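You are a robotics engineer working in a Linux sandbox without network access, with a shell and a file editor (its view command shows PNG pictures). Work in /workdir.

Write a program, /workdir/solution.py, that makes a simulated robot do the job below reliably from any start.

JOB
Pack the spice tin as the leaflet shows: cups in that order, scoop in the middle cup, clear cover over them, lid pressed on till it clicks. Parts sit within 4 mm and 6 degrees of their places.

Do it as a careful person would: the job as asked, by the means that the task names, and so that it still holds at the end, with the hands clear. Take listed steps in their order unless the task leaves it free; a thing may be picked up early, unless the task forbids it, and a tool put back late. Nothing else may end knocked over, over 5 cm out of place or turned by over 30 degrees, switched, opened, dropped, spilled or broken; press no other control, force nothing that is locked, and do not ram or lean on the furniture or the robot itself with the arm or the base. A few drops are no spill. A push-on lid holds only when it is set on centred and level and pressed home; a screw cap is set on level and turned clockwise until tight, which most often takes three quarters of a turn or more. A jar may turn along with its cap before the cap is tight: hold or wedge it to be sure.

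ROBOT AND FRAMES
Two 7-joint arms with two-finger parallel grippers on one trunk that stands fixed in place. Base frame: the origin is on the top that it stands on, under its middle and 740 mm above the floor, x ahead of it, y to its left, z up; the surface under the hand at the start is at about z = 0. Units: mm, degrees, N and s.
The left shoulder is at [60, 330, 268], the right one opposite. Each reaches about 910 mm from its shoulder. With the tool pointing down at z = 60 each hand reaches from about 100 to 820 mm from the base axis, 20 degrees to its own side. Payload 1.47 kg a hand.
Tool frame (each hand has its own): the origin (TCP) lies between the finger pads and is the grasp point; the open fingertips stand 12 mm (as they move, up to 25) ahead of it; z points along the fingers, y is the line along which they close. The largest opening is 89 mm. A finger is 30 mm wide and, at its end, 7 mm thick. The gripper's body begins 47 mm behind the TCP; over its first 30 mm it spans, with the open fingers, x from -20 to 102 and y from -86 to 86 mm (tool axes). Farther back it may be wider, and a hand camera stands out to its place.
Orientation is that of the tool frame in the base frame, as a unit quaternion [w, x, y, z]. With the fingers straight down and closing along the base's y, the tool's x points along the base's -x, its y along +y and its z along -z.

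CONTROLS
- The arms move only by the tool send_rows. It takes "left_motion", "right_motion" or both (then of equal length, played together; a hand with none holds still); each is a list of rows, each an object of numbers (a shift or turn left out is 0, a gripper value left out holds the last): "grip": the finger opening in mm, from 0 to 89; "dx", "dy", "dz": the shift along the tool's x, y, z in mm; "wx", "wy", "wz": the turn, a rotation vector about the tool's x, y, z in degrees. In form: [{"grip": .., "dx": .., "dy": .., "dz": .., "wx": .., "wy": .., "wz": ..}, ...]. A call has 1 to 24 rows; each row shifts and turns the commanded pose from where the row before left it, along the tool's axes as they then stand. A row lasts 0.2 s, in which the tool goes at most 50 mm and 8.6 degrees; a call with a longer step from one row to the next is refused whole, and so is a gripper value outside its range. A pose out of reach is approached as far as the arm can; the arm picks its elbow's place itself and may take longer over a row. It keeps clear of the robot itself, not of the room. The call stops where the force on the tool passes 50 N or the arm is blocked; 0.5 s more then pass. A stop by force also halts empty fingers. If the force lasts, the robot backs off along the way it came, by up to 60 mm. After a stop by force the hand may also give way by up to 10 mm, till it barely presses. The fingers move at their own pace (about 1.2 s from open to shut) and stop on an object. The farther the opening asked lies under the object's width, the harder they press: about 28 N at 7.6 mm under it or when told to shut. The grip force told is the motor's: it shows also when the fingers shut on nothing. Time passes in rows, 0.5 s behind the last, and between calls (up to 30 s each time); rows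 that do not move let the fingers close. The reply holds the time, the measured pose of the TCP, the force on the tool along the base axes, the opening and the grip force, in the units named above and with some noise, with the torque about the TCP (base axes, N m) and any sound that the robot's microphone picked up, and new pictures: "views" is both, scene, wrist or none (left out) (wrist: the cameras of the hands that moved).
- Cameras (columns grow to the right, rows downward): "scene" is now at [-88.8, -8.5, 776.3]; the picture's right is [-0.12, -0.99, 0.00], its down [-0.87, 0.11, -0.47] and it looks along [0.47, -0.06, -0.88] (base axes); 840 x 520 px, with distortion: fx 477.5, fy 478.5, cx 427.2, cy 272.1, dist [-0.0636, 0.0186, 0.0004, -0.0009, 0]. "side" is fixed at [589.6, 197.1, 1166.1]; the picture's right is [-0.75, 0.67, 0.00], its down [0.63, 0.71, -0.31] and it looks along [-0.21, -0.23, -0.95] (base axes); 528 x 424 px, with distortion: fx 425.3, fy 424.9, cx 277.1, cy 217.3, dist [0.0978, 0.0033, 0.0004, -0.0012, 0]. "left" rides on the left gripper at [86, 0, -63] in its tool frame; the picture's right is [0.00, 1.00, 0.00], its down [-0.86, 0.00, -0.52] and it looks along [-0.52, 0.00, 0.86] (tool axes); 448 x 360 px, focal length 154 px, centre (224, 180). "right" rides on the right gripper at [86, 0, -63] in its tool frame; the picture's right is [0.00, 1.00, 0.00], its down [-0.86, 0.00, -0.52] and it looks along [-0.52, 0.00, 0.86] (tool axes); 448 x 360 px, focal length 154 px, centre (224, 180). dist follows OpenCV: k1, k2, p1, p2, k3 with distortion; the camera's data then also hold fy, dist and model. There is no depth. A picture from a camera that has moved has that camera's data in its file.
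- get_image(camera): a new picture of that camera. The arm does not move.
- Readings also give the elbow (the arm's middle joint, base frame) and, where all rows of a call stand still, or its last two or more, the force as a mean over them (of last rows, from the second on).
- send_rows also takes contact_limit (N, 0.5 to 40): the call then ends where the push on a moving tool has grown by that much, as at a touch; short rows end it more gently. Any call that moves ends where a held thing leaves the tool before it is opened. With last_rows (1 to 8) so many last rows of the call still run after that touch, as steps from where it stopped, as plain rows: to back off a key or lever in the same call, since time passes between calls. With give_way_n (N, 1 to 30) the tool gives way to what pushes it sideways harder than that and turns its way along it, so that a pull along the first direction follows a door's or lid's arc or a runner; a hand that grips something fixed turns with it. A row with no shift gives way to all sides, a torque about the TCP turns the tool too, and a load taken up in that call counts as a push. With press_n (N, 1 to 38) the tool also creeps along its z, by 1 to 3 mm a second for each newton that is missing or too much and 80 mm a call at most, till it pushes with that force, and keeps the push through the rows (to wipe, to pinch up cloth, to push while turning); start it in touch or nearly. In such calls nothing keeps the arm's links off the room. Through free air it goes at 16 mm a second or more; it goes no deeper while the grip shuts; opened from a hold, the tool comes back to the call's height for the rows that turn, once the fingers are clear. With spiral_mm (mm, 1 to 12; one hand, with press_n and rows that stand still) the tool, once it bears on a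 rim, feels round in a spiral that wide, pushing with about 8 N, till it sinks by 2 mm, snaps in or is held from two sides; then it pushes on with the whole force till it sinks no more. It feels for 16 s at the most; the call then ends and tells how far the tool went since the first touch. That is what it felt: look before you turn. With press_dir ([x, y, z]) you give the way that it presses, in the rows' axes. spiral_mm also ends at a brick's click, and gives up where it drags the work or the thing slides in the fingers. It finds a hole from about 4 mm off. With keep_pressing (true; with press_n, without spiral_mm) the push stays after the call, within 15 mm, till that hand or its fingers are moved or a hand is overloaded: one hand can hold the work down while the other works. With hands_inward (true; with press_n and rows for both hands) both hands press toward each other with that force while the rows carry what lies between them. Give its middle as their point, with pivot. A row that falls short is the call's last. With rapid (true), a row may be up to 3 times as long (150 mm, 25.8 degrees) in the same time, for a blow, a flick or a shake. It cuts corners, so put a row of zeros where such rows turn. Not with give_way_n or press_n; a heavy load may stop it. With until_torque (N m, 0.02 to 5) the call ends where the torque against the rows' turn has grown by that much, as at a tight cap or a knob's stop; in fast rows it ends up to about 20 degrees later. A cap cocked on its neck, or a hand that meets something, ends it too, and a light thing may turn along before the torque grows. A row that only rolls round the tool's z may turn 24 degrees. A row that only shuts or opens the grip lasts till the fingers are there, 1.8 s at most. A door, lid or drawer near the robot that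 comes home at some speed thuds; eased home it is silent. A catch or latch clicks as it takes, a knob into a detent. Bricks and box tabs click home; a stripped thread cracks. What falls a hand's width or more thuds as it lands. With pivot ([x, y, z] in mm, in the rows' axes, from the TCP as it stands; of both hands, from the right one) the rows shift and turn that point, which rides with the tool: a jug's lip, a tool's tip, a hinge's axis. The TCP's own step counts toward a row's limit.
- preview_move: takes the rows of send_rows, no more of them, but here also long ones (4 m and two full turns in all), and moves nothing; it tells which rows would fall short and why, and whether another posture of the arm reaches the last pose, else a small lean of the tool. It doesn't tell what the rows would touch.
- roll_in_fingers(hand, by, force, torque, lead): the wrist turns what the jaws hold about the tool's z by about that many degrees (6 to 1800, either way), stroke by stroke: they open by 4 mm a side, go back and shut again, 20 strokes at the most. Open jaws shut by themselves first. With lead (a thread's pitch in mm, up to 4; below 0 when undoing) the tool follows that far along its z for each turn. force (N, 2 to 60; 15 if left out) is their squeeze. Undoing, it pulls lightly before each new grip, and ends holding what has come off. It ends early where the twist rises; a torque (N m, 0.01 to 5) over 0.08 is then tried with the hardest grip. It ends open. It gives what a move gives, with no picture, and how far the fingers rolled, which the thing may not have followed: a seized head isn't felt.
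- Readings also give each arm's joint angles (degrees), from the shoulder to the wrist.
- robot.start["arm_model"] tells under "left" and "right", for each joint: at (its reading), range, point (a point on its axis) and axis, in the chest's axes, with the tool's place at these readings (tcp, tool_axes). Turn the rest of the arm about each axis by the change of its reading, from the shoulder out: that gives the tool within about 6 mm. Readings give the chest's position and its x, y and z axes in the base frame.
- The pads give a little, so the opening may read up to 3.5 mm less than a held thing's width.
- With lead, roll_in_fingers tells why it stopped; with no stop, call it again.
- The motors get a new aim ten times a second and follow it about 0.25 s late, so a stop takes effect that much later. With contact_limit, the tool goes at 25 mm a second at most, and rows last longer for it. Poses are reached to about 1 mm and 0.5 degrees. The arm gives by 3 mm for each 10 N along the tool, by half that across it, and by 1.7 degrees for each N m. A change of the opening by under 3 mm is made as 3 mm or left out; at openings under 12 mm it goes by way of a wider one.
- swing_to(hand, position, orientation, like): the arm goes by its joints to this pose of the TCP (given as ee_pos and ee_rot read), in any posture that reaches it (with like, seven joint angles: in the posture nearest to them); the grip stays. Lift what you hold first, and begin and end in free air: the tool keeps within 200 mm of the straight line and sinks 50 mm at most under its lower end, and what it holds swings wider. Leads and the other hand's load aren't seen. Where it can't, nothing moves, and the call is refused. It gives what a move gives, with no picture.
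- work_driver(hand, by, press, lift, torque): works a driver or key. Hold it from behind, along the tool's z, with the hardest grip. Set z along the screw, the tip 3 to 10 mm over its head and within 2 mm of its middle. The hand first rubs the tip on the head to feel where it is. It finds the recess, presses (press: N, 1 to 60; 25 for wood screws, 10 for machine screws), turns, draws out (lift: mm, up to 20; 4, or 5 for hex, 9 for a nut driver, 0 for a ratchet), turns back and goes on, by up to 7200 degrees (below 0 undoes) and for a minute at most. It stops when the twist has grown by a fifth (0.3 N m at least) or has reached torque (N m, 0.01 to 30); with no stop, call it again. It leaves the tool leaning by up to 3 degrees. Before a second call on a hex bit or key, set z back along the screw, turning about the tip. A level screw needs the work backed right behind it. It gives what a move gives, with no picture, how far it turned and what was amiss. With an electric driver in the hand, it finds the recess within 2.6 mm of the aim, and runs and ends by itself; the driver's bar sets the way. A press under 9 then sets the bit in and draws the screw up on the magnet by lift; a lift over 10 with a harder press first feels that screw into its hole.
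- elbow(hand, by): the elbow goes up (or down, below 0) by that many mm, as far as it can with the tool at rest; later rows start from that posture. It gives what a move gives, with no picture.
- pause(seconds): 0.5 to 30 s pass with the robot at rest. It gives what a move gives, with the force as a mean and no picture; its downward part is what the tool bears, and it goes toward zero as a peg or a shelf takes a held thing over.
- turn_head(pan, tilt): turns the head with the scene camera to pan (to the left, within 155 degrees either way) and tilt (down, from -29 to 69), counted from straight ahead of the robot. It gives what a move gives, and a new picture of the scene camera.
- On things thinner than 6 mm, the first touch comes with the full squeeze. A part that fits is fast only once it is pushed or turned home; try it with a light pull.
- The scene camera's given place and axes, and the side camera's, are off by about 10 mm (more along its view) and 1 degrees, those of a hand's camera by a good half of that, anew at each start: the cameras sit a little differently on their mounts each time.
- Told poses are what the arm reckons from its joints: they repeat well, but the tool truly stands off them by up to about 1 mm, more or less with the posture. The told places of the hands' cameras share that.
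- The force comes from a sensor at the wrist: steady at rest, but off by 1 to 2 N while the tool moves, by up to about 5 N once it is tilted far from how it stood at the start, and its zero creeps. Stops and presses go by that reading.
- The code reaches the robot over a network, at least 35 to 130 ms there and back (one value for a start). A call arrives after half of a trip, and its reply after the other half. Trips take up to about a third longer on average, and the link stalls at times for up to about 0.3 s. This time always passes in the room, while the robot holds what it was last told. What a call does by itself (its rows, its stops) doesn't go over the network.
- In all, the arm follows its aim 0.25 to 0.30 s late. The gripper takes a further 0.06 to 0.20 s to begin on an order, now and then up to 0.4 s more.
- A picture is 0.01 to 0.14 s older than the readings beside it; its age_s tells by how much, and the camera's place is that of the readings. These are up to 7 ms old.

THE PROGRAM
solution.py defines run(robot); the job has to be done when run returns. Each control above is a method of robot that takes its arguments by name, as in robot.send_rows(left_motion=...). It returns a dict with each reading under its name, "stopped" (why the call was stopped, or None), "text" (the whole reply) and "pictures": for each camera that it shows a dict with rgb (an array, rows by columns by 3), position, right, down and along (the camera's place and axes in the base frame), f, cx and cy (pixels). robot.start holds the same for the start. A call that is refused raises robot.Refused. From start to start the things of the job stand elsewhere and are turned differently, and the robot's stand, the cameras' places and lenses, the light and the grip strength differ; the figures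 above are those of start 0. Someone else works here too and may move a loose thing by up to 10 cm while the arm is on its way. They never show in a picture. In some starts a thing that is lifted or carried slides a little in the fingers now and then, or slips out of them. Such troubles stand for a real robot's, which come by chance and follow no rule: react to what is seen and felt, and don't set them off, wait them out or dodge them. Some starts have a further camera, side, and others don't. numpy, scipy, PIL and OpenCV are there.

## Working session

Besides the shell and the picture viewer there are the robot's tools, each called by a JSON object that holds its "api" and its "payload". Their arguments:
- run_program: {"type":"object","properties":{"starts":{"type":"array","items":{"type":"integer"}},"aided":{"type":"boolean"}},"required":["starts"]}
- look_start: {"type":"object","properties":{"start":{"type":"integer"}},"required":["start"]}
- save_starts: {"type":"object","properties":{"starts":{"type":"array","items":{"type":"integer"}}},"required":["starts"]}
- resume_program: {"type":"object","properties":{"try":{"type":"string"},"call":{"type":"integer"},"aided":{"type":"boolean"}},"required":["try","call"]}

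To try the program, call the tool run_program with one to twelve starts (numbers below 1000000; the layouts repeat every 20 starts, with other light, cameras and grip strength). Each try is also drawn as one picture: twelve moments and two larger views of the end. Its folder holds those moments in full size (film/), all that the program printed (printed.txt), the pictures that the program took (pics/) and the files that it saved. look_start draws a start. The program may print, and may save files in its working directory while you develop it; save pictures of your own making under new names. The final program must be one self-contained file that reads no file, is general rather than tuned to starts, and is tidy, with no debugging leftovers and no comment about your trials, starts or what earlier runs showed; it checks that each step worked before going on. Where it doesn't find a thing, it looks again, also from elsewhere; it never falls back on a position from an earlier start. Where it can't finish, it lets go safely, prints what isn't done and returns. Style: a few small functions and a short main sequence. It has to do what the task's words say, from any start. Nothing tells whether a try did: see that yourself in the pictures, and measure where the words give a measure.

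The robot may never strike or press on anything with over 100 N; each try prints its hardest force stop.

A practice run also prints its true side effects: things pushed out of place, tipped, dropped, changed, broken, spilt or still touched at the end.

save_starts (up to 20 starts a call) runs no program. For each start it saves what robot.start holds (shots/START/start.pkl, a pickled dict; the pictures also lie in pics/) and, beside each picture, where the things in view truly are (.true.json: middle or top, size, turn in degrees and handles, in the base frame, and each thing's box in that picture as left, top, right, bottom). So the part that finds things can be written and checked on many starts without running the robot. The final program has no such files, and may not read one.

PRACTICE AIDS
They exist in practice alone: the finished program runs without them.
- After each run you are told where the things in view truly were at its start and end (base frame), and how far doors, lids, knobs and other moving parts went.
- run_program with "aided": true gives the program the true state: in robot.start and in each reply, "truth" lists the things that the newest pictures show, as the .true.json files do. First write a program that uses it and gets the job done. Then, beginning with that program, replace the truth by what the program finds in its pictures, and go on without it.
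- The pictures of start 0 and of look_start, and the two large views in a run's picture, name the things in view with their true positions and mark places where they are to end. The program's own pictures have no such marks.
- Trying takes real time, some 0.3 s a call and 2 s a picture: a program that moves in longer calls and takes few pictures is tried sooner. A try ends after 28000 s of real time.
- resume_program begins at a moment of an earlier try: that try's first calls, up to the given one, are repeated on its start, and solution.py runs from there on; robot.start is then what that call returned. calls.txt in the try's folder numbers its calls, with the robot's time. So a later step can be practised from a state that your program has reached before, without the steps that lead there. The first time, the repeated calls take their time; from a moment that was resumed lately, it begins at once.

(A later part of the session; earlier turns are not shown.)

{"api": "run_program", "payload": {"starts": [82,86,102,115,116,131,137,138,139,149,150,151], "aided": true}}

```text
start 82: the program ran to its end; ended at 922 s after 684 calls; force stops 0; side effects: none; picture: runs/066_start82/film.png
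truly, at the start (base frame, mm): round spice tin middle [340.0, 200.0, 24.0], turned -90.0 degrees; turmeric cup middle [477.0, 6.0, 20.0], turned -129.0 degrees; chilli powder cup middle [142.0, 497.0, 20.0], turned 6.0 degrees; mustard seed cup middle [308.0, 58.0, 20.0], turned 173.0 degrees; urad dal cup middle [223.0, 359.0, 20.0], turned -26.0 degrees; cumin seed cup middle [495.0, 153.0, 20.0], turned 86.0 degrees; fennel seed cup middle [388.0, 428.0, 20.0], turned -58.0 degrees; red lentil cup middle [504.0, 497.0, 20.0], turned 1.0 degrees; brass spice scoop middle [378.0, -23.0, 6.0], turned 101.0 degrees; clear inner cover middle [448.0, 675.0, 8.0], turned -160.0 degrees; spice tin lid middle [376.0, -274.0, 24.0], turned -51.0 degrees; leaflet middle [655.0, 217.0, 133.0], turned -91.0 degrees
truly, at the end (base frame, mm): round spice tin middle [340.0, 200.0, 24.0], turned -90.0 degrees; turmeric cup middle [396.0, -70.0, 20.0], turned -178.0 degrees; chilli powder cup middle [142.0, 497.0, 20.0], turned 6.0 degrees; mustard seed cup middle [305.0, 59.0, 20.0], turned 173.0 degrees; urad dal cup middle [223.0, 359.0, 20.0], turned -26.0 degrees; cumin seed cup middle [495.0, 153.0, 20.0], turned 86.0 degrees; fennel seed cup middle [388.0, 428.0, 20.0], turned -58.0 degrees; red lentil cup middle [504.0, 497.0, 20.0], turned 1.0 degrees; brass spice scoop middle [268.0, 35.0, 6.0], turned 122.0 degrees; clear inner cover middle [448.0, 675.0, 8.0], turned -160.0 degrees; spice tin lid middle [376.0, -274.0, 24.0], turned -51.0 degrees; leaflet middle [655.0, 217.0, 133.0], turned -91.0 degrees
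#242  scoop is nowhere to be seen.
#260 FIT n5 tilt 90/3 up 1.0 off 179 score 28
#281 FIT n4 tilt 90/3 up 1.0 off 739 score 32
#319 FIT n5 tilt 90/3 up 0.9 off 84 score 27
#331  right hand did not get through.
#442  scoop is nowhere to be seen.
#460 FIT n5 tilt 90/4 up 1.0 off 79 score 28
#464  right hand did not get through.
#518 Trying again, as no hand gets a grip on it.
#536 FIT n5 tilt 180/180 up -0.0 off 2 score 31
#550  fingers meet something beside the scoop.
#564 Trying again, as no hand gets a grip on it.
#582 FIT n5 tilt 180/180 up -0.0 off 2 score 29
#596  fingers meet something beside the scoop.
#610 Trying again, as no hand gets a grip on it.
#628 FIT n5 tilt 180/180 up -0.0 off 2 score 31
#642  fingers meet something beside the scoop.
#656 Trying again, as no hand gets a grip on it.
#674 FIT n5 tilt 180/180 up -0.0 off 2 score 31
#680  fingers meet something beside the scoop.
END t 922 cpu 34.0

start 86: the program ran to its end; ended at 277 s after 243 calls; force stops 0; side effects: none; picture: runs/066_start86/film.png
truly, at the start (base frame, mm): round spice tin middle [384.0, 35.0, 24.0], turned 16.0 degrees; turmeric cup middle [172.0, -38.0, 20.0], turned -26.0 degrees; chilli powder cup middle [277.0, 492.0, 20.0], turned 30.0 degrees; mustard seed cup middle [230.0, 66.0, 20.0], turned -177.0 degrees; urad dal cup middle [456.0, 318.0, 20.0], turned -64.0 degrees; cumin seed cup middle [272.0, -153.0, 20.0], turned 140.0 degrees; fennel seed cup middle [362.0, 360.0, 20.0], turned 24.0 degrees; red lentil cup middle [162.0, 279.0, 20.0], turned -82.0 degrees; brass spice scoop middle [156.0, -255.0, 6.0], turned 64.0 degrees; clear inner cover middle [494.0, 565.0, 8.0], turned -160.0 degrees; spice tin lid middle [492.0, -286.0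, 24.0], turned 163.0 degrees; leaflet middle [633.0, 116.0, 133.0], turned -88.0 degrees
truly, at the end (base frame, mm): round spice tin middle [384.0, 35.0, 24.0], turned 16.0 degrees; turmeric cup middle [172.0, -38.0, 20.0], turned -26.0 degrees; chilli powder cup middle [277.0, 492.0, 20.0], turned 30.0 degrees; mustard seed cup middle [230.0, 66.0, 20.0], turned -177.0 degrees; urad dal cup middle [456.0, 318.0, 20.0], turned -64.0 degrees; cumin seed cup middle [272.0, -153.0, 20.0], turned 140.0 degrees; fennel seed cup middle [362.0, 360.0, 20.0], turned 24.0 degrees; red lentil cup middle [162.0, 279.0, 20.0], turned -82.0 degrees; brass spice scoop middle [292.0, -229.0, 6.0], turned -129.0 degrees; clear inner cover middle [494.0, 565.0, 8.0], turned -160.0 degrees; spice tin lid middle [492.0, -286.0, 24.0], turned 163.0 degrees; leaflet middle [633.0, 116.0, 133.0], turned -88.0 degrees
#67  fingers have missed the scoop.
#74 FIT n1 tilt 0/0 up 0.0 off 1 score 42
#86  fingers have missed the scoop.
#92 FIT n1 tilt 0/0 up 0.0 off 1 score 41
#104  fingers have missed the scoop.
#110 FIT n1 tilt 0/0 up 0.0 off 1 score 42
#122  fingers have missed the scoop.
#128 FIT n1 tilt 0/0 up 0.0 off 1 score 44
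#140  fingers have missed the scoop.
#146 FIT n1 tilt 0/0 up 0.0 off 1 score 41
#165 TURNED (27, 58.0, 0, 19.6) (27, 58.0, 0, 19.6)
#173 loose release free (27, 0.0, 0, 31.2) 13.2
#224  scoop has left the fingers.
#242 FIT n5 tilt 0/0 up 0.0 off 1 score 40
END t 276 cpu 18.9

start 102: the program ran to its end; ended at 557 s after 421 calls; force stops 0; side effects: none; picture: runs/066_start102/film.png
truly, at the start (base frame, mm): round spice tin middle [340.0, 200.0, 24.0], turned -90.0 degrees; turmeric cup middle [477.0, 6.0, 20.0], turned -129.0 degrees; chilli powder cup middle [142.0, 497.0, 20.0], turned 6.0 degrees; mustard seed cup middle [308.0, 58.0, 20.0], turned 173.0 degrees; urad dal cup middle [223.0, 359.0, 20.0], turned -26.0 degrees; cumin seed cup middle [495.0, 153.0, 20.0], turned 86.0 degrees; fennel seed cup middle [388.0, 428.0, 20.0], turned -58.0 degrees; red lentil cup middle [504.0, 497.0, 20.0], turned 1.0 degrees; brass spice scoop middle [378.0, -23.0, 6.0], turned 101.0 degrees; clear inner cover middle [448.0, 675.0, 8.0], turned -160.0 degrees; spice tin lid middle [376.0, -274.0, 24.0], turned -51.0 degrees; leaflet middle [655.0, 217.0, 133.0], turned -91.0 degrees
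truly, at the end (base frame, mm): round spice tin middle [395.0, 252.0, 24.0], turned -92.0 degrees; turmeric cup middle [477.0, 6.0, 20.0], turned -129.0 degrees; chilli powder cup middle [142.0, 497.0, 20.0], turned 6.0 degrees; mustard seed cup middle [308.0, 58.0, 20.0], turned 173.0 degrees; urad dal cup middle [223.0, 359.0, 20.0], turned -26.0 degrees; cumin seed cup middle [495.0, 153.0, 20.0], turned 86.0 degrees; fennel seed cup middle [388.0, 428.0, 20.0], turned -58.0 degrees; red lentil cup middle [504.0, 497.0, 20.0], turned 1.0 degrees; brass spice scoop middle [370.0, -37.0, 6.0], turned -88.0 degrees; clear inner cover middle [448.0, 675.0, 8.0], turned -160.0 degrees; spice tin lid middle [376.0, -274.0, 24.0], turned -51.0 degrees; leaflet middle [655.0, 217.0, 133.0], turned -91.0 degrees
#258  scoop has left the fingers.
#276 FIT n5 tilt 0/0 up 0.0 off 2 score 35
#295  scoop has left the fingers.
#313 FIT n5 tilt 180/180 up -0.0 off 2 score 42
#356 FIT n5 tilt 90/90 up 0.7 off 0 score 26
#385 FIT n5 tilt 0/0 up 0.0 off 1 score 39
END t 556 cpu 22.5

start 115: the program ran to its end; ended at 379 s after 330 calls; force stops 0; side effects: none; picture: runs/066_start115/film.png
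truly, at the start (base frame, mm): round spice tin middle [243.0, 150.0, 24.0], turned 6.0 degrees; turmeric cup middle [473.0, -67.0, 20.0], turned -3.0 degrees; chilli powder cup middle [332.0, 302.0, 20.0], turned -2.0 degrees; mustard seed cup middle [191.0, -20.0, 20.0], turned -8.0 degrees; urad dal cup middle [409.0, 178.0, 20.0], turned 11.0 degrees; cumin seed cup middle [369.0, -61.0, 20.0], turned 87.0 degrees; fennel seed cup middle [448.0, 65.0, 20.0], turned -133.0 degrees; red lentil cup middle [165.0, 397.0, 20.0], turned 65.0 degrees; brass spice scoop middle [250.0, -190.0, 6.0], turned 19.0 degrees; clear inner cover middle [485.0, 630.0, 8.0], turned -30.0 degrees; spice tin lid middle [422.0, -222.0, 24.0], turned -79.0 degrees; leaflet middle [638.0, 189.0, 133.0], turned -86.0 degrees
truly, at the end (base frame, mm): round spice tin middle [243.0, 150.0, 24.0], turned 6.0 degrees; turmeric cup middle [473.0, -67.0, 20.0], turned -3.0 degrees; chilli powder cup middle [332.0, 302.0, 20.0], turned -2.0 degrees; mustard seed cup middle [191.0, -20.0, 20.0], turned -8.0 degrees; urad dal cup middle [409.0, 178.0, 20.0], turned 11.0 degrees; cumin seed cup middle [369.0, -61.0, 20.0], turned 87.0 degrees; fennel seed cup middle [448.0, 65.0, 20.0], turned -133.0 degrees; red lentil cup middle [165.0, 397.0, 20.0], turned 65.0 degrees; brass spice scoop middle [240.0, -197.0, 6.0], turned -91.0 degrees; clear inner cover middle [485.0, 630.0, 8.0], turned -30.0 degrees; spice tin lid middle [422.0, -222.0, 24.0], turned -79.0 degrees
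#213 TURNED (-1, 58.0, 1, 19.6) (-13, 58.0, 0, 19.2)
#227 loose release free (-14, 0.0, 0, 34.0) 13.3
END t 379 cpu 17.7

start 116: the program ran to its end; ended at 517 s after 435 calls; force stops 0; side effects: none; picture: runs/066_start116/film.png
truly, at the start (base frame, mm): round spice tin middle [341.0, 0.0, 24.0], turned -90.0 degrees; turmeric cup middle [83.0, -84.0, 20.0], turned 62.0 degrees; chilli powder cup middle [273.0, 200.0, 20.0], turned -20.0 degrees; mustard seed cup middle [369.0, -199.0, 20.0], turned -125.0 degrees; urad dal cup middle [159.0, 171.0, 20.0], turned -146.0 degrees; cumin seed cup middle [200.0, -108.0, 20.0], turned -172.0 degrees; fennel seed cup middle [409.0, 144.0, 20.0], turned 20.0 degrees; red lentil cup middle [59.0, 226.0, 20.0], turned 96.0 degrees; brass spice scoop middle [299.0, -300.0, 6.0], turned 116.0 degrees; clear inner cover middle [323.0, 485.0, 8.0], turned -22.0 degrees; spice tin lid middle [321.0, -454.0, 24.0], turned -74.0 degrees; leaflet middle [585.0, 61.0, 133.0], turned -86.0 degrees
truly, at the end (base frame, mm): round spice tin middle [341.0, 0.0, 24.0], turned -90.0 degrees; turmeric cup middle [83.0, -84.0, 20.0], turned 62.0 degrees; chilli powder cup middle [273.0, 200.0, 20.0], turned -20.0 degrees; mustard seed cup middle [369.0, -199.0, 20.0], turned -125.0 degrees; urad dal cup middle [159.0, 171.0, 20.0], turned -146.0 degrees; cumin seed cup middle [200.0, -108.0, 20.0], turned -172.0 degrees; fennel seed cup middle [409.0, 144.0, 20.0], turned 20.0 degrees; red lentil cup middle [59.0, 226.0, 20.0], turned 96.0 degrees; brass spice scoop middle [270.0, -238.0, 6.0], turned -90.0 degrees; clear inner cover middle [323.0, 485.0, 8.0], turned -22.0 degrees; spice tin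 lid middle [321.0, -454.0, 24.0], turned -74.0 degrees; leaflet middle [585.0, 61.0, 133.0], turned -86.0 degrees
#69  scoop has left the fingers.
#87 FIT n5 tilt 0/0 up 0.0 off 1 score 40
#108 TURNED (2, 57.0, 0, 19.6) (14, 56.0, 3, 19.2)
#122 loose release free (15, 0.0, 0, 34.0) 13.2
#173  scoop has left the fingers.
#191 FIT n5 tilt 90/90 up 0.3 off 1 score 22
#207 FIT n5 tilt 90/90 up 0.3 off 2 score 22
#239 FIT n5 tilt 90/90 up 0.3 off 1 score 24
#262 FIT n5 tilt 0/0 up 0.0 off 2 score 39
#282 TURNED (12, 57.0, 1, 19.2) (12, 58.0, 1, 19.2)
#290 loose release free (14, 0.0, 0, 30.8) 12.8
#309  scoop has left the fingers.
#327 FIT n5 tilt 90/90 up -0.3 off 2 score 25
#343 FIT n5 tilt 90/90 up -0.3 off 1 score 22
#365 FIT n5 tilt 0/0 up 0.0 off 1 score 43
END t 517 cpu 28.4

start 131: the program ran to its end; ended at 370 s after 333 calls; force stops 0; side effects: none; picture: runs/066_start131/film.png
truly, at the start (base frame, mm): round spice tin middle [289.0, 56.0, 24.0], turned -87.0 degrees; turmeric cup middle [126.0, -86.0, 20.0], turned 67.0 degrees; chilli powder cup middle [135.0, 123.0, 20.0], turned 114.0 degrees; mustard seed cup middle [190.0, -209.0, 20.0], turned -155.0 degrees; urad dal cup middle [44.0, 193.0, 20.0], turned -83.0 degrees; cumin seed cup middle [262.0, -364.0, 20.0], turned -59.0 degrees; fennel seed cup middle [443.0, 200.0, 20.0], turned -105.0 degrees; red lentil cup middle [264.0, 328.0, 20.0], turned -153.0 degrees; brass spice scoop middle [310.0, -83.0, 6.0], turned -78.0 degrees; clear inner cover middle [377.0, 470.0, 8.0], turned 0.0 degrees; spice tin lid middle [508.0, -295.0, 24.0], turned -100.0 degrees; leaflet middle [603.0, 76.0, 133.0], turned -90.0 degrees
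truly, at the end (base frame, mm): round spice tin middle [289.0, 56.0, 24.0], turned -87.0 degrees; turmeric cup middle [126.0, -86.0, 20.0], turned 67.0 degrees; chilli powder cup middle [135.0, 123.0, 20.0], turned 114.0 degrees; mustard seed cup middle [190.0, -209.0, 20.0], turned -155.0 degrees; urad dal cup middle [44.0, 193.0, 20.0], turned -83.0 degrees; cumin seed cup middle [262.0, -364.0, 20.0], turned -59.0 degrees; fennel seed cup middle [443.0, 200.0, 20.0], turned -105.0 degrees; red lentil cup middle [264.0, 328.0, 20.0], turned -153.0 degrees; brass spice scoop middle [310.0, -120.0, 6.0], turned -92.0 degrees; clear inner cover middle [377.0, 470.0, 8.0], turned 0.0 degrees; spice tin lid middle [508.0, -295.0, 24.0], turned -100.0 degrees; leaflet middle [603.0, 76.0, 133.0], turned -90.0 degrees
END t 370 cpu 18.2

start 137: the program ran to its end; ended at 423 s after 341 calls; force stops 0; side effects: none; picture: runs/066_start137/film.png
truly, at the start (base frame, mm): round spice tin middle [340.0, 0.0, 24.0], turned -90.0 degrees; turmeric cup middle [287.0, -173.0, 20.0], turned 85.0 degrees; chilli powder cup middle [127.0, 132.0, 20.0], turned 92.0 degrees; mustard seed cup middle [481.0, -151.0, 20.0], turned -113.0 degrees; urad dal cup middle [460.0, 195.0, 20.0], turned 21.0 degrees; cumin seed cup middle [481.0, 33.0, 20.0], turned 76.0 degrees; fennel seed cup middle [120.0, -19.0, 20.0], turned -59.0 degrees; red lentil cup middle [200.0, 285.0, 20.0], turned -92.0 degrees; brass spice scoop middle [465.0, -74.0, 6.0], turned 69.0 degrees; clear inner cover middle [428.0, 372.0, 8.0], turned -168.0 degrees; spice tin lid middle [333.0, -402.0, 24.0], turned 159.0 degrees; leaflet middle [645.0, 10.0, 133.0], turned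 -91.0 degrees
truly, at the end (base frame, mm): round spice tin middle [340.0, 0.0, 24.0], turned -90.0 degrees; turmeric cup middle [287.0, -173.0, 20.0], turned 85.0 degrees; chilli powder cup middle [127.0, 132.0, 20.0], turned 92.0 degrees; mustard seed cup middle [481.0, -151.0, 20.0], turned -113.0 degrees; urad dal cup middle [460.0, 195.0, 20.0], turned 21.0 degrees; cumin seed cup middle [481.0, 33.0, 20.0], turned 76.0 degrees; fennel seed cup middle [120.0, -19.0, 20.0], turned -59.0 degrees; red lentil cup middle [200.0, 285.0, 20.0], turned -92.0 degrees; brass spice scoop middle [380.0, -159.0, 6.0], turned -90.0 degrees; clear inner cover middle [428.0, 372.0, 8.0], turned -168.0 degrees; spice tin lid middle [333.0, -402.0, 24.0], turned 159.0 degrees; leaflet middle [645.0, 10.0, 133.0], turned -91.0 degrees
#82 TURNED (-1, 57.0, 0, 19.6) (-18, 53.0, 7, 19.2)
#96 loose release free (-17, 0.0, 0, 34.0) 12.8
#217  scoop has left the fingers.
#235 FIT n5 tilt 0/0 up 0.0 off 1 score 32
#287  scoop has left the fingers.
#305 FIT n5 tilt 0/0 up 0.0 off 1 score 33
END t 423 cpu 20.5

start 138: the program ran to its end; ended at 402 s after 329 calls; force stops 0; side effects: none; picture: runs/066_start138/film.png
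truly, at the start (base frame, mm): round spice tin middle [321.0, -21.0, 24.0], turned -79.0 degrees; turmeric cup middle [150.0, -103.0, 20.0], turned 154.0 degrees; chilli powder cup middle [166.0, 62.0, 20.0], turned 27.0 degrees; mustard seed cup middle [291.0, -218.0, 20.0], turned 61.0 degrees; urad dal cup middle [481.0, 125.0, 20.0], turned -21.0 degrees; cumin seed cup middle [416.0, -197.0, 20.0], turned 73.0 degrees; fennel seed cup middle [364.0, 181.0, 20.0], turned -83.0 degrees; red lentil cup middle [216.0, 204.0, 20.0], turned 21.0 degrees; brass spice scoop middle [505.0, 48.0, 6.0], turned -58.0 degrees; clear inner cover middle [334.0, 452.0, 8.0], turned -179.0 degrees; spice tin lid middle [371.0, -439.0, 24.0], turned -92.0 degrees; leaflet middle [639.0, -15.0, 133.0], turned -89.0 degrees
truly, at the end (base frame, mm): round spice tin middle [321.0, -21.0, 24.0], turned -79.0 degrees; turmeric cup middle [150.0, -103.0, 20.0], turned 154.0 degrees; chilli powder cup middle [166.0, 62.0, 20.0], turned 27.0 degrees; mustard seed cup middle [291.0, -218.0, 20.0], turned 61.0 degrees; urad dal cup middle [481.0, 125.0, 20.0], turned -21.0 degrees; cumin seed cup middle [416.0, -197.0, 20.0], turned 73.0 degrees; fennel seed cup middle [364.0, 181.0, 20.0], turned -83.0 degrees; red lentil cup middle [216.0, 204.0, 20.0], turned 21.0 degrees; brass spice scoop middle [461.0, 23.0, 6.0], turned -90.0 degrees; clear inner cover middle [334.0, 452.0, 8.0], turned -179.0 degrees; spice tin lid middle [371.0, -439.0, 24.0], turned -92.0 degrees; leaflet middle [639.0, -15.0, 133.0], turned -89.0 degrees
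#70  scoop has left the fingers.
#83 FIT n3 tilt 0/0 up 0.0 off 2 score 45
#274  scoop has left the fingers.
#292 FIT n5 tilt 0/0 up 0.0 off 2 score 41
END t 401 cpu 19.2

start 139: the program ran to its end; ended at 409 s after 346 calls; force stops 0; side effects: none; picture: runs/066_start139/film.png
truly, at the start (base frame, mm): round spice tin middle [334.0, 197.0, 24.0], turned -2.0 degrees; turmeric cup middle [129.0, 38.0, 20.0], turned 107.0 degrees; chilli powder cup middle [282.0, 336.0, 20.0], turned 89.0 degrees; mustard seed cup middle [334.0, -65.0, 20.0], turned -30.0 degrees; urad dal cup middle [205.0, 351.0, 20.0], turned 94.0 degrees; cumin seed cup middle [168.0, 226.0, 20.0], turned -90.0 degrees; fennel seed cup middle [144.0, 508.0, 20.0], turned -55.0 degrees; red lentil cup middle [409.0, 359.0, 20.0], turned -116.0 degrees; brass spice scoop middle [205.0, -166.0, 6.0], turned 1.0 degrees; clear inner cover middle [443.0, 609.0, 8.0], turned -29.0 degrees; spice tin lid middle [614.0, -117.0, 24.0], turned -30.0 degrees; leaflet middle [620.0, 242.0, 133.0], turned -95.0 degrees
truly, at the end (base frame, mm): round spice tin middle [334.0, 197.0, 24.0], turned -2.0 degrees; turmeric cup middle [129.0, 38.0, 20.0], turned 107.0 degrees; chilli powder cup middle [282.0, 336.0, 20.0], turned 89.0 degrees; mustard seed cup middle [334.0, -65.0, 20.0], turned -30.0 degrees; urad dal cup middle [205.0, 351.0, 20.0], turned 94.0 degrees; cumin seed cup middle [168.0, 226.0, 20.0], turned -90.0 degrees; fennel seed cup middle [144.0, 508.0, 20.0], turned -55.0 degrees; red lentil cup middle [409.0, 359.0, 20.0], turned -116.0 degrees; brass spice scoop middle [220.0, -129.0, 6.0], turned -92.0 degrees; clear inner cover middle [443.0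, 609.0, 8.0], turned -29.0 degrees; spice tin lid middle [614.0, -117.0, 24.0], turned -30.0 degrees
END t 409 cpu 19.5

start 149: the program ran to its end; ended at 401 s after 345 calls; force stops 0; side effects: none; picture: runs/066_start149/film.png
truly, at the start (base frame, mm): round spice tin middle [340.0, 50.0, 24.0], turned -90.0 degrees; turmeric cup middle [426.0, 199.0, 20.0], turned -13.0 degrees; chilli powder cup middle [197.0, 453.0, 20.0], turned -116.0 degrees; mustard seed cup middle [425.0, -161.0, 20.0], turned -137.0 degrees; urad dal cup middle [103.0, 76.0, 20.0], turned -132.0 degrees; cumin seed cup middle [189.0, -30.0, 20.0], turned -137.0 degrees; fennel seed cup middle [287.0, -124.0, 20.0], turned 17.0 degrees; red lentil cup middle [234.0, 193.0, 20.0], turned 153.0 degrees; brass spice scoop middle [414.0, -81.0, 6.0], turned 126.0 degrees; clear inner cover middle [461.0, 408.0, 8.0], turned -151.0 degrees; spice tin lid middle [400.0, -348.0, 24.0], turned -80.0 degrees; leaflet middle [639.0, 52.0, 133.0], turned -89.0 degrees
truly, at the end (base frame, mm): round spice tin middle [340.0, 50.0, 24.0], turned -90.0 degrees; turmeric cup middle [426.0, 199.0, 20.0], turned -13.0 degrees; chilli powder cup middle [197.0, 453.0, 20.0], turned -116.0 degrees; mustard seed cup middle [425.0, -161.0, 20.0], turned -137.0 degrees; urad dal cup middle [103.0, 76.0, 20.0], turned -132.0 degrees; cumin seed cup middle [189.0, -30.0, 20.0], turned -137.0 degrees; fennel seed cup middle [287.0, -124.0, 20.0], turned 17.0 degrees; red lentil cup middle [234.0, 193.0, 20.0], turned 153.0 degrees; brass spice scoop middle [440.0, -79.0, 6.0], turned -91.0 degrees; clear inner cover middle [461.0, 408.0, 8.0], turned -151.0 degrees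; spice tin lid middle [400.0, -348.0, 24.0], turned -80.0 degrees; leaflet middle [639.0, 52.0, 133.0], turned -89.0 degrees
#78  scoop has left the fingers.
#104 FIT n5 tilt 0/0 up 0.0 off 2 score 34
END t 401 cpu 18.0

start 150: the program ran to its end; ended at 405 s after 342 calls; force stops 0; side effects: none; picture: runs/066_start150/film.png
truly, at the start (base frame, mm): round spice tin middle [324.0, -58.0, 24.0], turned -82.0 degrees; turmeric cup middle [133.0, -131.0, 20.0], turned -154.0 degrees; chilli powder cup middle [147.0, -34.0, 20.0], turned 49.0 degrees; mustard seed cup middle [273.0, -307.0, 20.0], turned 43.0 degrees; urad dal cup middle [85.0, 83.0, 20.0], turned -4.0 degrees; cumin seed cup middle [407.0, -260.0, 20.0], turned 173.0 degrees; fennel seed cup middle [237.0, 180.0, 20.0], turned 48.0 degrees; red lentil cup middle [23.0, 213.0, 20.0], turned 49.0 degrees; brass spice scoop middle [165.0, -316.0, 6.0], turned 160.0 degrees; clear inner cover middle [342.0, 384.0, 8.0], turned -129.0 degrees; spice tin lid middle [407.0, -525.0, 24.0], turned -140.0 degrees; leaflet middle [573.0, -63.0, 133.0], turned -93.0 degrees
truly, at the end (base frame, mm): round spice tin middle [324.0, -58.0, 24.0], turned -82.0 degrees; turmeric cup middle [133.0, -131.0, 20.0], turned -154.0 degrees; chilli powder cup middle [147.0, -34.0, 20.0], turned 49.0 degrees; mustard seed cup middle [273.0, -307.0, 20.0], turned 43.0 degrees; urad dal cup middle [85.0, 83.0, 20.0], turned -4.0 degrees; cumin seed cup middle [407.0, -260.0, 20.0], turned 173.0 degrees; fennel seed cup middle [237.0, 180.0, 20.0], turned 48.0 degrees; red lentil cup middle [23.0, 213.0, 20.0], turned 49.0 degrees; brass spice scoop middle [261.0, -217.0, 6.0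], turned -90.0 degrees; clear inner cover middle [342.0, 384.0, 8.0], turned -129.0 degrees; spice tin lid middle [407.0, -525.0, 24.0], turned -140.0 degrees; leaflet middle [573.0, -63.0, 133.0], turned -93.0 degrees
#61 Trying again, as no hand gets a grip on it.
#67 FIT n1 tilt 180/0 up -0.0 off 1 score 49
#104 FIT n5 tilt 0/0 up 0.0 off 1 score 42
#158 TURNED (1, 58.0, 0, 19.7) (12, 57.0, 0, 19.1)
#172 loose release free (13, 0.0, 0, 33.9) 13.3
#293 TURNED (14, 55.0, 4, 19.1) (13, 54.0, 5, 19.1)
#307 loose release free (13, 0.0, 0, 33.9) 13.3
END t 405 cpu 19.6

start 151: the program ran to its end; ended at 363 s after 330 calls; force stops 0; side effects: none; picture: runs/066_start151/film.png
truly, at the start (base frame, mm): round spice tin middle [289.0, 56.0, 24.0], turned -87.0 degrees; turmeric cup middle [126.0, -86.0, 20.0], turned 67.0 degrees; chilli powder cup middle [135.0, 123.0, 20.0], turned 114.0 degrees; mustard seed cup middle [190.0, -209.0, 20.0], turned -155.0 degrees; urad dal cup middle [44.0, 193.0, 20.0], turned -83.0 degrees; cumin seed cup middle [262.0, -364.0, 20.0], turned -59.0 degrees; fennel seed cup middle [443.0, 200.0, 20.0], turned -105.0 degrees; red lentil cup middle [264.0, 328.0, 20.0], turned -153.0 degrees; brass spice scoop middle [310.0, -83.0, 6.0], turned -78.0 degrees; clear inner cover middle [377.0, 470.0, 8.0], turned 0.0 degrees; spice tin lid middle [508.0, -295.0, 24.0], turned -100.0 degrees; leaflet middle [603.0, 76.0, 133.0], turned -90.0 degrees
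truly, at the end (base frame, mm): round spice tin middle [289.0, 56.0, 24.0], turned -87.0 degrees; turmeric cup middle [126.0, -86.0, 20.0], turned 67.0 degrees; chilli powder cup middle [135.0, 123.0, 20.0], turned 114.0 degrees; mustard seed cup middle [190.0, -209.0, 20.0], turned -155.0 degrees; urad dal cup middle [44.0, 193.0, 20.0], turned -83.0 degrees; cumin seed cup middle [262.0, -364.0, 20.0], turned -59.0 degrees; fennel seed cup middle [443.0, 200.0, 20.0], turned -105.0 degrees; red lentil cup middle [264.0, 328.0, 20.0], turned -153.0 degrees; brass spice scoop middle [310.0, -118.0, 6.0], turned -91.0 degrees; clear inner cover middle [377.0, 470.0, 8.0], turned 0.0 degrees; spice tin lid middle [508.0, -295.0, 24.0], turned -100.0 degrees; leaflet middle [603.0, 76.0, 133.0], turned -90.0 degrees
END t 363 cpu 18.2
```

```bash
cd /workdir; cat dev/s57.out; grep -n -E "PLAN|grip |PRINT|STOPPED|sight" runs/066_start86/notes.txt | cut -c1-190 | head -50; echo; grep -n -E "PLAN|PRINT|sight|FALLEN" runs/066_start150/notes.txt | cut -c1-190 | head -12
```

```text
inside 0 low 0 78 [0.14 0.15 0.16 0.17 0.19 0.21 0.24 0.26 0.27 0.3 ]
inside 1 low 0 101 [0.32 0.33 0.35 0.36 0.4  0.44 0.51 0.66 0.68 0.7 ]
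inside 1 low 1 168 [0.28 0.32 0.4  0.44 0.52 0.65 0.69 0.72 0.73 0.74]
030_start63 374 [ 71.9    0.49   3.83 -10.    45.03]
030_start63 377 [ 72.9    0.43   0.48 -17.78  -0.  ]
030_start64 312 [71.9   0.31  5.38 -8.58  0.23]
030_start64 337 [72.4   0.28  6.72 -3.3   0.  ]
030_start64 362 [ 72.     0.4    0.89 -23.78  -0.34]
030_start65 291 [71.7   0.36  0.39 10.76  0.11]
030_start65 319 [72.6   0.48  0.91  7.24 -0.11]
030_start66 430 [ 71.5    0.28   1.44 -20.66   0.34]
030_start68 302 [ 72.2    0.37   4.27 -12.02  -0.  ]
030_start68 327 [72.    0.3   2.61  6.14 -0.23]
030_start68 352 [ 71.7    0.36   3.93 -12.46  -0.11]
048_start87 326 [137.8    0.32   2.59   5.54  90.08]
054_start97 539 [137.5    0.32   0.29   0.68 -60.26]
056_start114 332 [138.     0.35   7.39  11.7   88.87]
062_start137 406 [137.1    0.44   1.    21.06 -60.51]
28:  79.5 #58 sight scoop True [ 152.6 -263.5    0.    65.5] err [ 0.6 -0.4  0.   1.5] tilt 0
29:  79.5 #59 PLAN scoop right 19.6 [ 157.7 -252.4   33.6   65.5   26. ] [ 280.  -272.2   91.6  -90.    26. ] ASIDE
31:  85.0 #62 sight scoop True [ 151.9 -264.4    0.    64.9] err [-0.2 -1.3  0.   0.9] tilt 0
33:  86.5 #64 sight scoop True [ 152.1 -264.     0.    64.1] err [ 0.  -0.9  0.   0.1] tilt 0
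36:  91.8 #67   grip 7.6 7.6
37:  91.8 #67 PRINT Trying again, as the fingers have missed the scoop.
38:  94.4 #69   grip 17.6 17.2
41:  99.9 #74 PRINT FIT n1 tilt 0/0 up 0.0 off 1 score 42
43: 101.5 #77 sight scoop True [ 152.9 -264.8    0.    64.7] err [0.8 0.3 0.  0.7] tilt 0
44: 101.5 #78 PLAN scoop right 19.6 [ 158.1 -253.8   33.6   64.7   26. ] [ 280.  -272.2   91.6  -90.    26. ] ASIDE
46: 104.0 #81 sight scoop True [ 152.7 -264.9    0.    64.5] err [0.7 0.1 0.  0.5] tilt 0
48: 105.5 #83 sight scoop True [ 152.6 -265.5    0.    64. ] err [ 0.5 -0.4  0.   0. ] tilt 0
51: 111.2 #86   grip 7.6 7.6
52: 111.2 #86 PRINT Trying again, as the fingers have missed the scoop.
53: 113.8 #88   grip 17.6 17.6
56: 118.0 #92 PRINT FIT n1 tilt 0/0 up 0.0 off 1 score 41
58: 119.6 #95 sight scoop True [ 153.3 -267.     0.    64. ] err [0.3 0.1 0.  0. ] tilt 0
59: 119.6 #96 PLAN scoop right 19.6 [ 159.3 -254.8   34.4   64.    34. ] [ 280.  -283.6   92.4  -90.    34. ] ASIDE
61: 122.1 #99 sight scoop True [ 152.4 -267.5    0.    63.6] err [-0.7 -0.4  0.  -0.4] tilt 0
63: 123.6 #101 sight scoop True [ 152.3 -268.3    0.    64. ] err [-0.8 -1.2  0.   0. ] tilt 0
66: 129.5 #104   grip 7.6 7.2
67: 129.5 #104 PRINT Trying again, as the fingers have missed the scoop.
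68: 132.1 #106   grip 17.2 17.2
71: 136.8 #110 PRINT FIT n1 tilt 0/0 up 0.0 off 1 score 42
73: 138.4 #113 sight scoop True [ 153.2 -268.2    0.    64.2] err [ 0.2 -0.2  0.   0.2] tilt 0
74: 138.4 #114 PLAN scoop right 19.6 [ 159.1 -256.    34.4   64.2   34. ] [ 280.  -283.6   92.4  -90.    34. ] ASIDE
76: 140.9 #117 sight scoop True [ 152.7 -268.9    0.    64. ] err [-0.4 -0.8  0.   0. ] tilt 0
78: 142.4 #119 sight scoop True [ 152.6 -269.7    0.    64.2] err [-0.5 -1.6  0.   0.2] tilt 0
81: 148.0 #122 STOPPED stopped in row 1 (right hand): the held thing left the tool; the commanded pose is now the measured one [249.5, 619.5, 379.6] [158.7, -256.2, 36.3]
82: 148.0 #122   grip 7.6 7.2
83: 148.0 #122 PRINT Trying again, as the fingers have missed the scoop.
84: 150.2 #124   grip 17.2 16.8
87: 154.9 #128 PRINT FIT n1 tilt 0/0 up 0.0 off 1 score 44
89: 156.5 #131 sight scoop True [ 153.  -270.3    0.    64.5] err [ 0.9 -0.2  0.   0.5] tilt 0
90: 156.5 #132 PLAN scoop right 19.6 [ 158.8 -258.    34.4   64.5   34. ] [ 280.  -283.6   92.4  -90.    34. ] ASIDE
92: 159.1 #135 sight scoop True [ 152.4 -270.6    0.    64.2] err [ 0.3 -0.5  0.   0.2] tilt 0
94: 160.5 #137 sight scoop True [ 152.3 -271.5    0.    64. ] err [ 0.3 -1.4  0.  -0. ] tilt 0
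97: 166.6 #140   grip 7.6 6.8
98: 166.6 #140 PRINT Trying again, as the fingers have missed the scoop.
99: 169.0 #142   grip 16.8 17.2
102: 173.6 #146 PRINT FIT n1 tilt 0/0 up 0.0 off 1 score 41
104: 175.3 #149 sight scoop True [ 152.7 -272.3    0.    63.8] err [ 0.7 -0.2  0.  -0.2] tilt 0
105: 175.3 #150 PLAN scoop right 19.6 [ 155.7 -271.3   32.3   18.8   26. ] [ 281.2 -272.9   90.3  -68.    26. ] ASIDE
107: 178.7 #153 sight scoop True [ 152.3 -272.6    0.    65.5] err [ 0.2 -0.5  0.   1.5] tilt 0
109: 180.2 #155 sight scoop True [ 152.4 -272.7    0.    63.7] err [ 0.4 -0.6  0.  -0.3] tilt 0
113: 185.6 #158   grip 7.6 19.6
118: 192.6 #165 PRINT TURNED (27, 58.0, 0, 19.6) (27, 58.0, 0, 19.6)
121: 200.2 #168   grip 31.6 31.2
124: 205.8 #173   grip 13 13.2
125: 205.8 #173 PRINT loose release free (27, 0.0, 0, 31.2) 13.2

28:  81.9 #59 sight scoop True [ 173.9 -320.7    0.   158.8] err [ 0.4 -1.7  0.  -1.2] tilt 0
31:  81.9 #61 PRINT Trying again, as no hand gets a grip on it.
35:  87.0 #67 PRINT FIT n1 tilt 180/0 up -0.0 off 1 score 49
42:  87.0 #74 PLAN scoop right 10 [ 180.4 -323.4   29.8  -24.    28. ] [ 263.4 -218.1   91.7   15.    28. ] ASIDE
59: 135.2 #104 PRINT FIT n5 tilt 0/0 up 0.0 off 1 score 42
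62: 139.3 #108 sight scoop True [ 256.1 -221.6    0.  -160.9] err [-0.4 -1.5  0.   0.1] tilt 0
63: 139.3 #109 PLAN scoop right 19.6 [ 247.6 -224.5   32.3   19.1    0. ] [ 260.  -219.    90.3   90.     0. ] ASIDE
65: 145.3 #112 sight scoop True [ 256.  -220.3    0.  -160.2] err [-0.5 -0.2  0.   0.8] tilt 0
67: 147.0 #114 sight scoop True [ 256.7 -220.5    0.  -161.1] err [ 0.2 -0.4  0.  -0.1] tilt 0
86: 182.7 #142 sight scoop True [ 260.2 -211.4    0.   -89.1] err [ 0.  -1.4  0.   1.9] tilt 0
87: 182.7 #143 PLAN scoop right 19.6 [ 260.3 -220.4   32.3   90.9    0. ] [ 260.  -219.    90.3   90.     0. ] ASIDE
89: 184.7 #146 sight scoop True [ 259.8 -211.     0.   -88.7] err [-0.3 -1.   0.   2.3] tilt 0
```

```bash
cd /workdir && grep -n -E "PLAN|grip |PRINT|STOPPED|sight|TRUTH|SEARCH|HEARD|lower|CARRIED" runs/066_start82/notes.txt | cut -c1-200 | sed -n '38,130p'
```

```text
171: 446.3 #327 PLAN scoop right 14 [413.  -95.9  40.   34.    0. ] [391.7 -64.4  98.   34.    0. ] ASIDE
174: 455.0 #331 PRINT Trying again, as the right hand did not get through.
175: 457.3 #333   grip 23.3 23.3
178: 460.6 #337 sight scoop False [395.1 -69.4   0.  -56. ] err [  13.2  -32.9 -116.   114. ] tilt 2
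192: 497.5 #370 SEARCH {'scoop': 436}
194: 501.2 #373 sight scoop False [ 382 -116    0    0] err [ -32.9  -12.  -115.   -96. ] tilt 3
208: 538.5 #406 SEARCH {'scoop': 505}
210: 542.4 #409 sight scoop False [318 -44   0   0] err [ -34.1  -11.1 -115.   -97. ] tilt 4
224: 579.8 #442 SEARCH {'scoop': 793}
225: 579.8 #442 PRINT Trying again, as the scoop is nowhere to be seen.
226: 581.9 #444   grip 97.7 87.7
233: 602.4 #460 PRINT FIT n5 tilt 90/4 up 1.0 off 79 score 28
234: 602.4 #461 PLAN scoop right 14 [375.4 -42.9  40.   38.    0. ] [398.8 -72.9  98.   38.    0. ] ASIDE
235: 607.5 #463 STOPPED stopped in row 16 (right hand): the held thing left the tool; the commanded pose is now the measured one [250.2, 619.8, 380.1] [373.8, -49.5, 107.8]
237: 609.1 #464 PRINT Trying again, as the right hand did not get through.
238: 611.4 #466   grip 21.8 22.6
241: 614.1 #470 sight scoop False [395.1 -68.2   0.  128. ] err [  33.3  -12.8 -116.  -110. ] tilt 3
255: 653.7 #504 SEARCH {'scoop': 497}
257: 657.8 #507 sight scoop False [334 -52   0   0] err [ -34.3  -11.1 -115.   -98. ] tilt 4
258: 659.4 #508 HEARD thud
263: 667.8 #514 SEARCH {'scoop': 23}
265: 674.3 #518 sight scoop True [271.7  28.6   0.  111.8] err [ -1.1   1.2   0.  -10.2] tilt 180
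266: 674.3 #518 PRINT Trying again, as no hand gets a grip on it.
267: 676.8 #520   grip 98.1 88.1
274: 692.8 #536 PRINT FIT n5 tilt 180/180 up -0.0 off 2 score 31
279: 709.0 #544 PLAN scoop right 10 [270.3  34.   28.6 124.   10. ] [229.5 -18.1  90.5 120.   10. ] ASIDE
283: 722.6 #550 PRINT Trying again, as the fingers meet something beside the scoop.
284: 725.3 #552   grip 75.9 75.8
291: 746.8 #564 sight scoop True [272.6  30.9   0.  114. ] err [-0.2  3.6  0.  -8. ] tilt 180
292: 746.8 #564 PRINT Trying again, as no hand gets a grip on it.
293: 749.3 #566   grip 98.1 88.1
300: 765.2 #582 PRINT FIT n5 tilt 180/180 up -0.0 off 2 score 29
305: 781.7 #590 PLAN scoop right 10 [270.4  34.3  28.6 124.   10. ] [229.5 -18.1  90.5 120.   10. ] ASIDE
308: 794.2 #595 TRUTH moved mustard seed cup [307.0, 58.0, 20.0] [304.0, 57.0, 20.0] 173.0 173.0
310: 795.3 #596 PRINT Trying again, as the fingers meet something beside the scoop.
311: 797.6 #598   grip 76.2 76.2
318: 818.9 #610 sight scoop True [272.2  25.5   0.  105.1] err [ -0.6  -1.8   0.  -16.9] tilt 180
319: 818.9 #610 PRINT Trying again, as no hand gets a grip on it.
320: 821.4 #612   grip 98.1 88.1
327: 837.4 #628 PRINT FIT n5 tilt 180/180 up -0.0 off 2 score 31
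332: 853.9 #636 PLAN scoop right 10 [271.2  33.7  28.6 124.   10. ] [229.5 -18.1  90.5 120.   10. ] ASIDE
336: 867.3 #642 PRINT Trying again, as the fingers meet something beside the scoop.
337: 869.4 #644   grip 76.2 76.2
344: 890.7 #656 sight scoop True [274.9  26.8   0.  115.2] err [ 2.1 -0.6  0.  -6.8] tilt 180
345: 890.7 #656 PRINT Trying again, as no hand gets a grip on it.
346: 893.2 #658   grip 98.1 88.1
353: 909.1 #674 PRINT FIT n5 tilt 180/180 up -0.0 off 2 score 31
354: 909.1 #675 PLAN scoop left 10 [ 269.5   33.2   28.6 -221.    10. ] [ 229.5  -19.9   90.5 -120.    10. ] ASIDE
358: 917.3 #680 PRINT Trying again, as the fingers meet something beside the scoop.
359: 919.4 #682   grip 75.9 75.8
```

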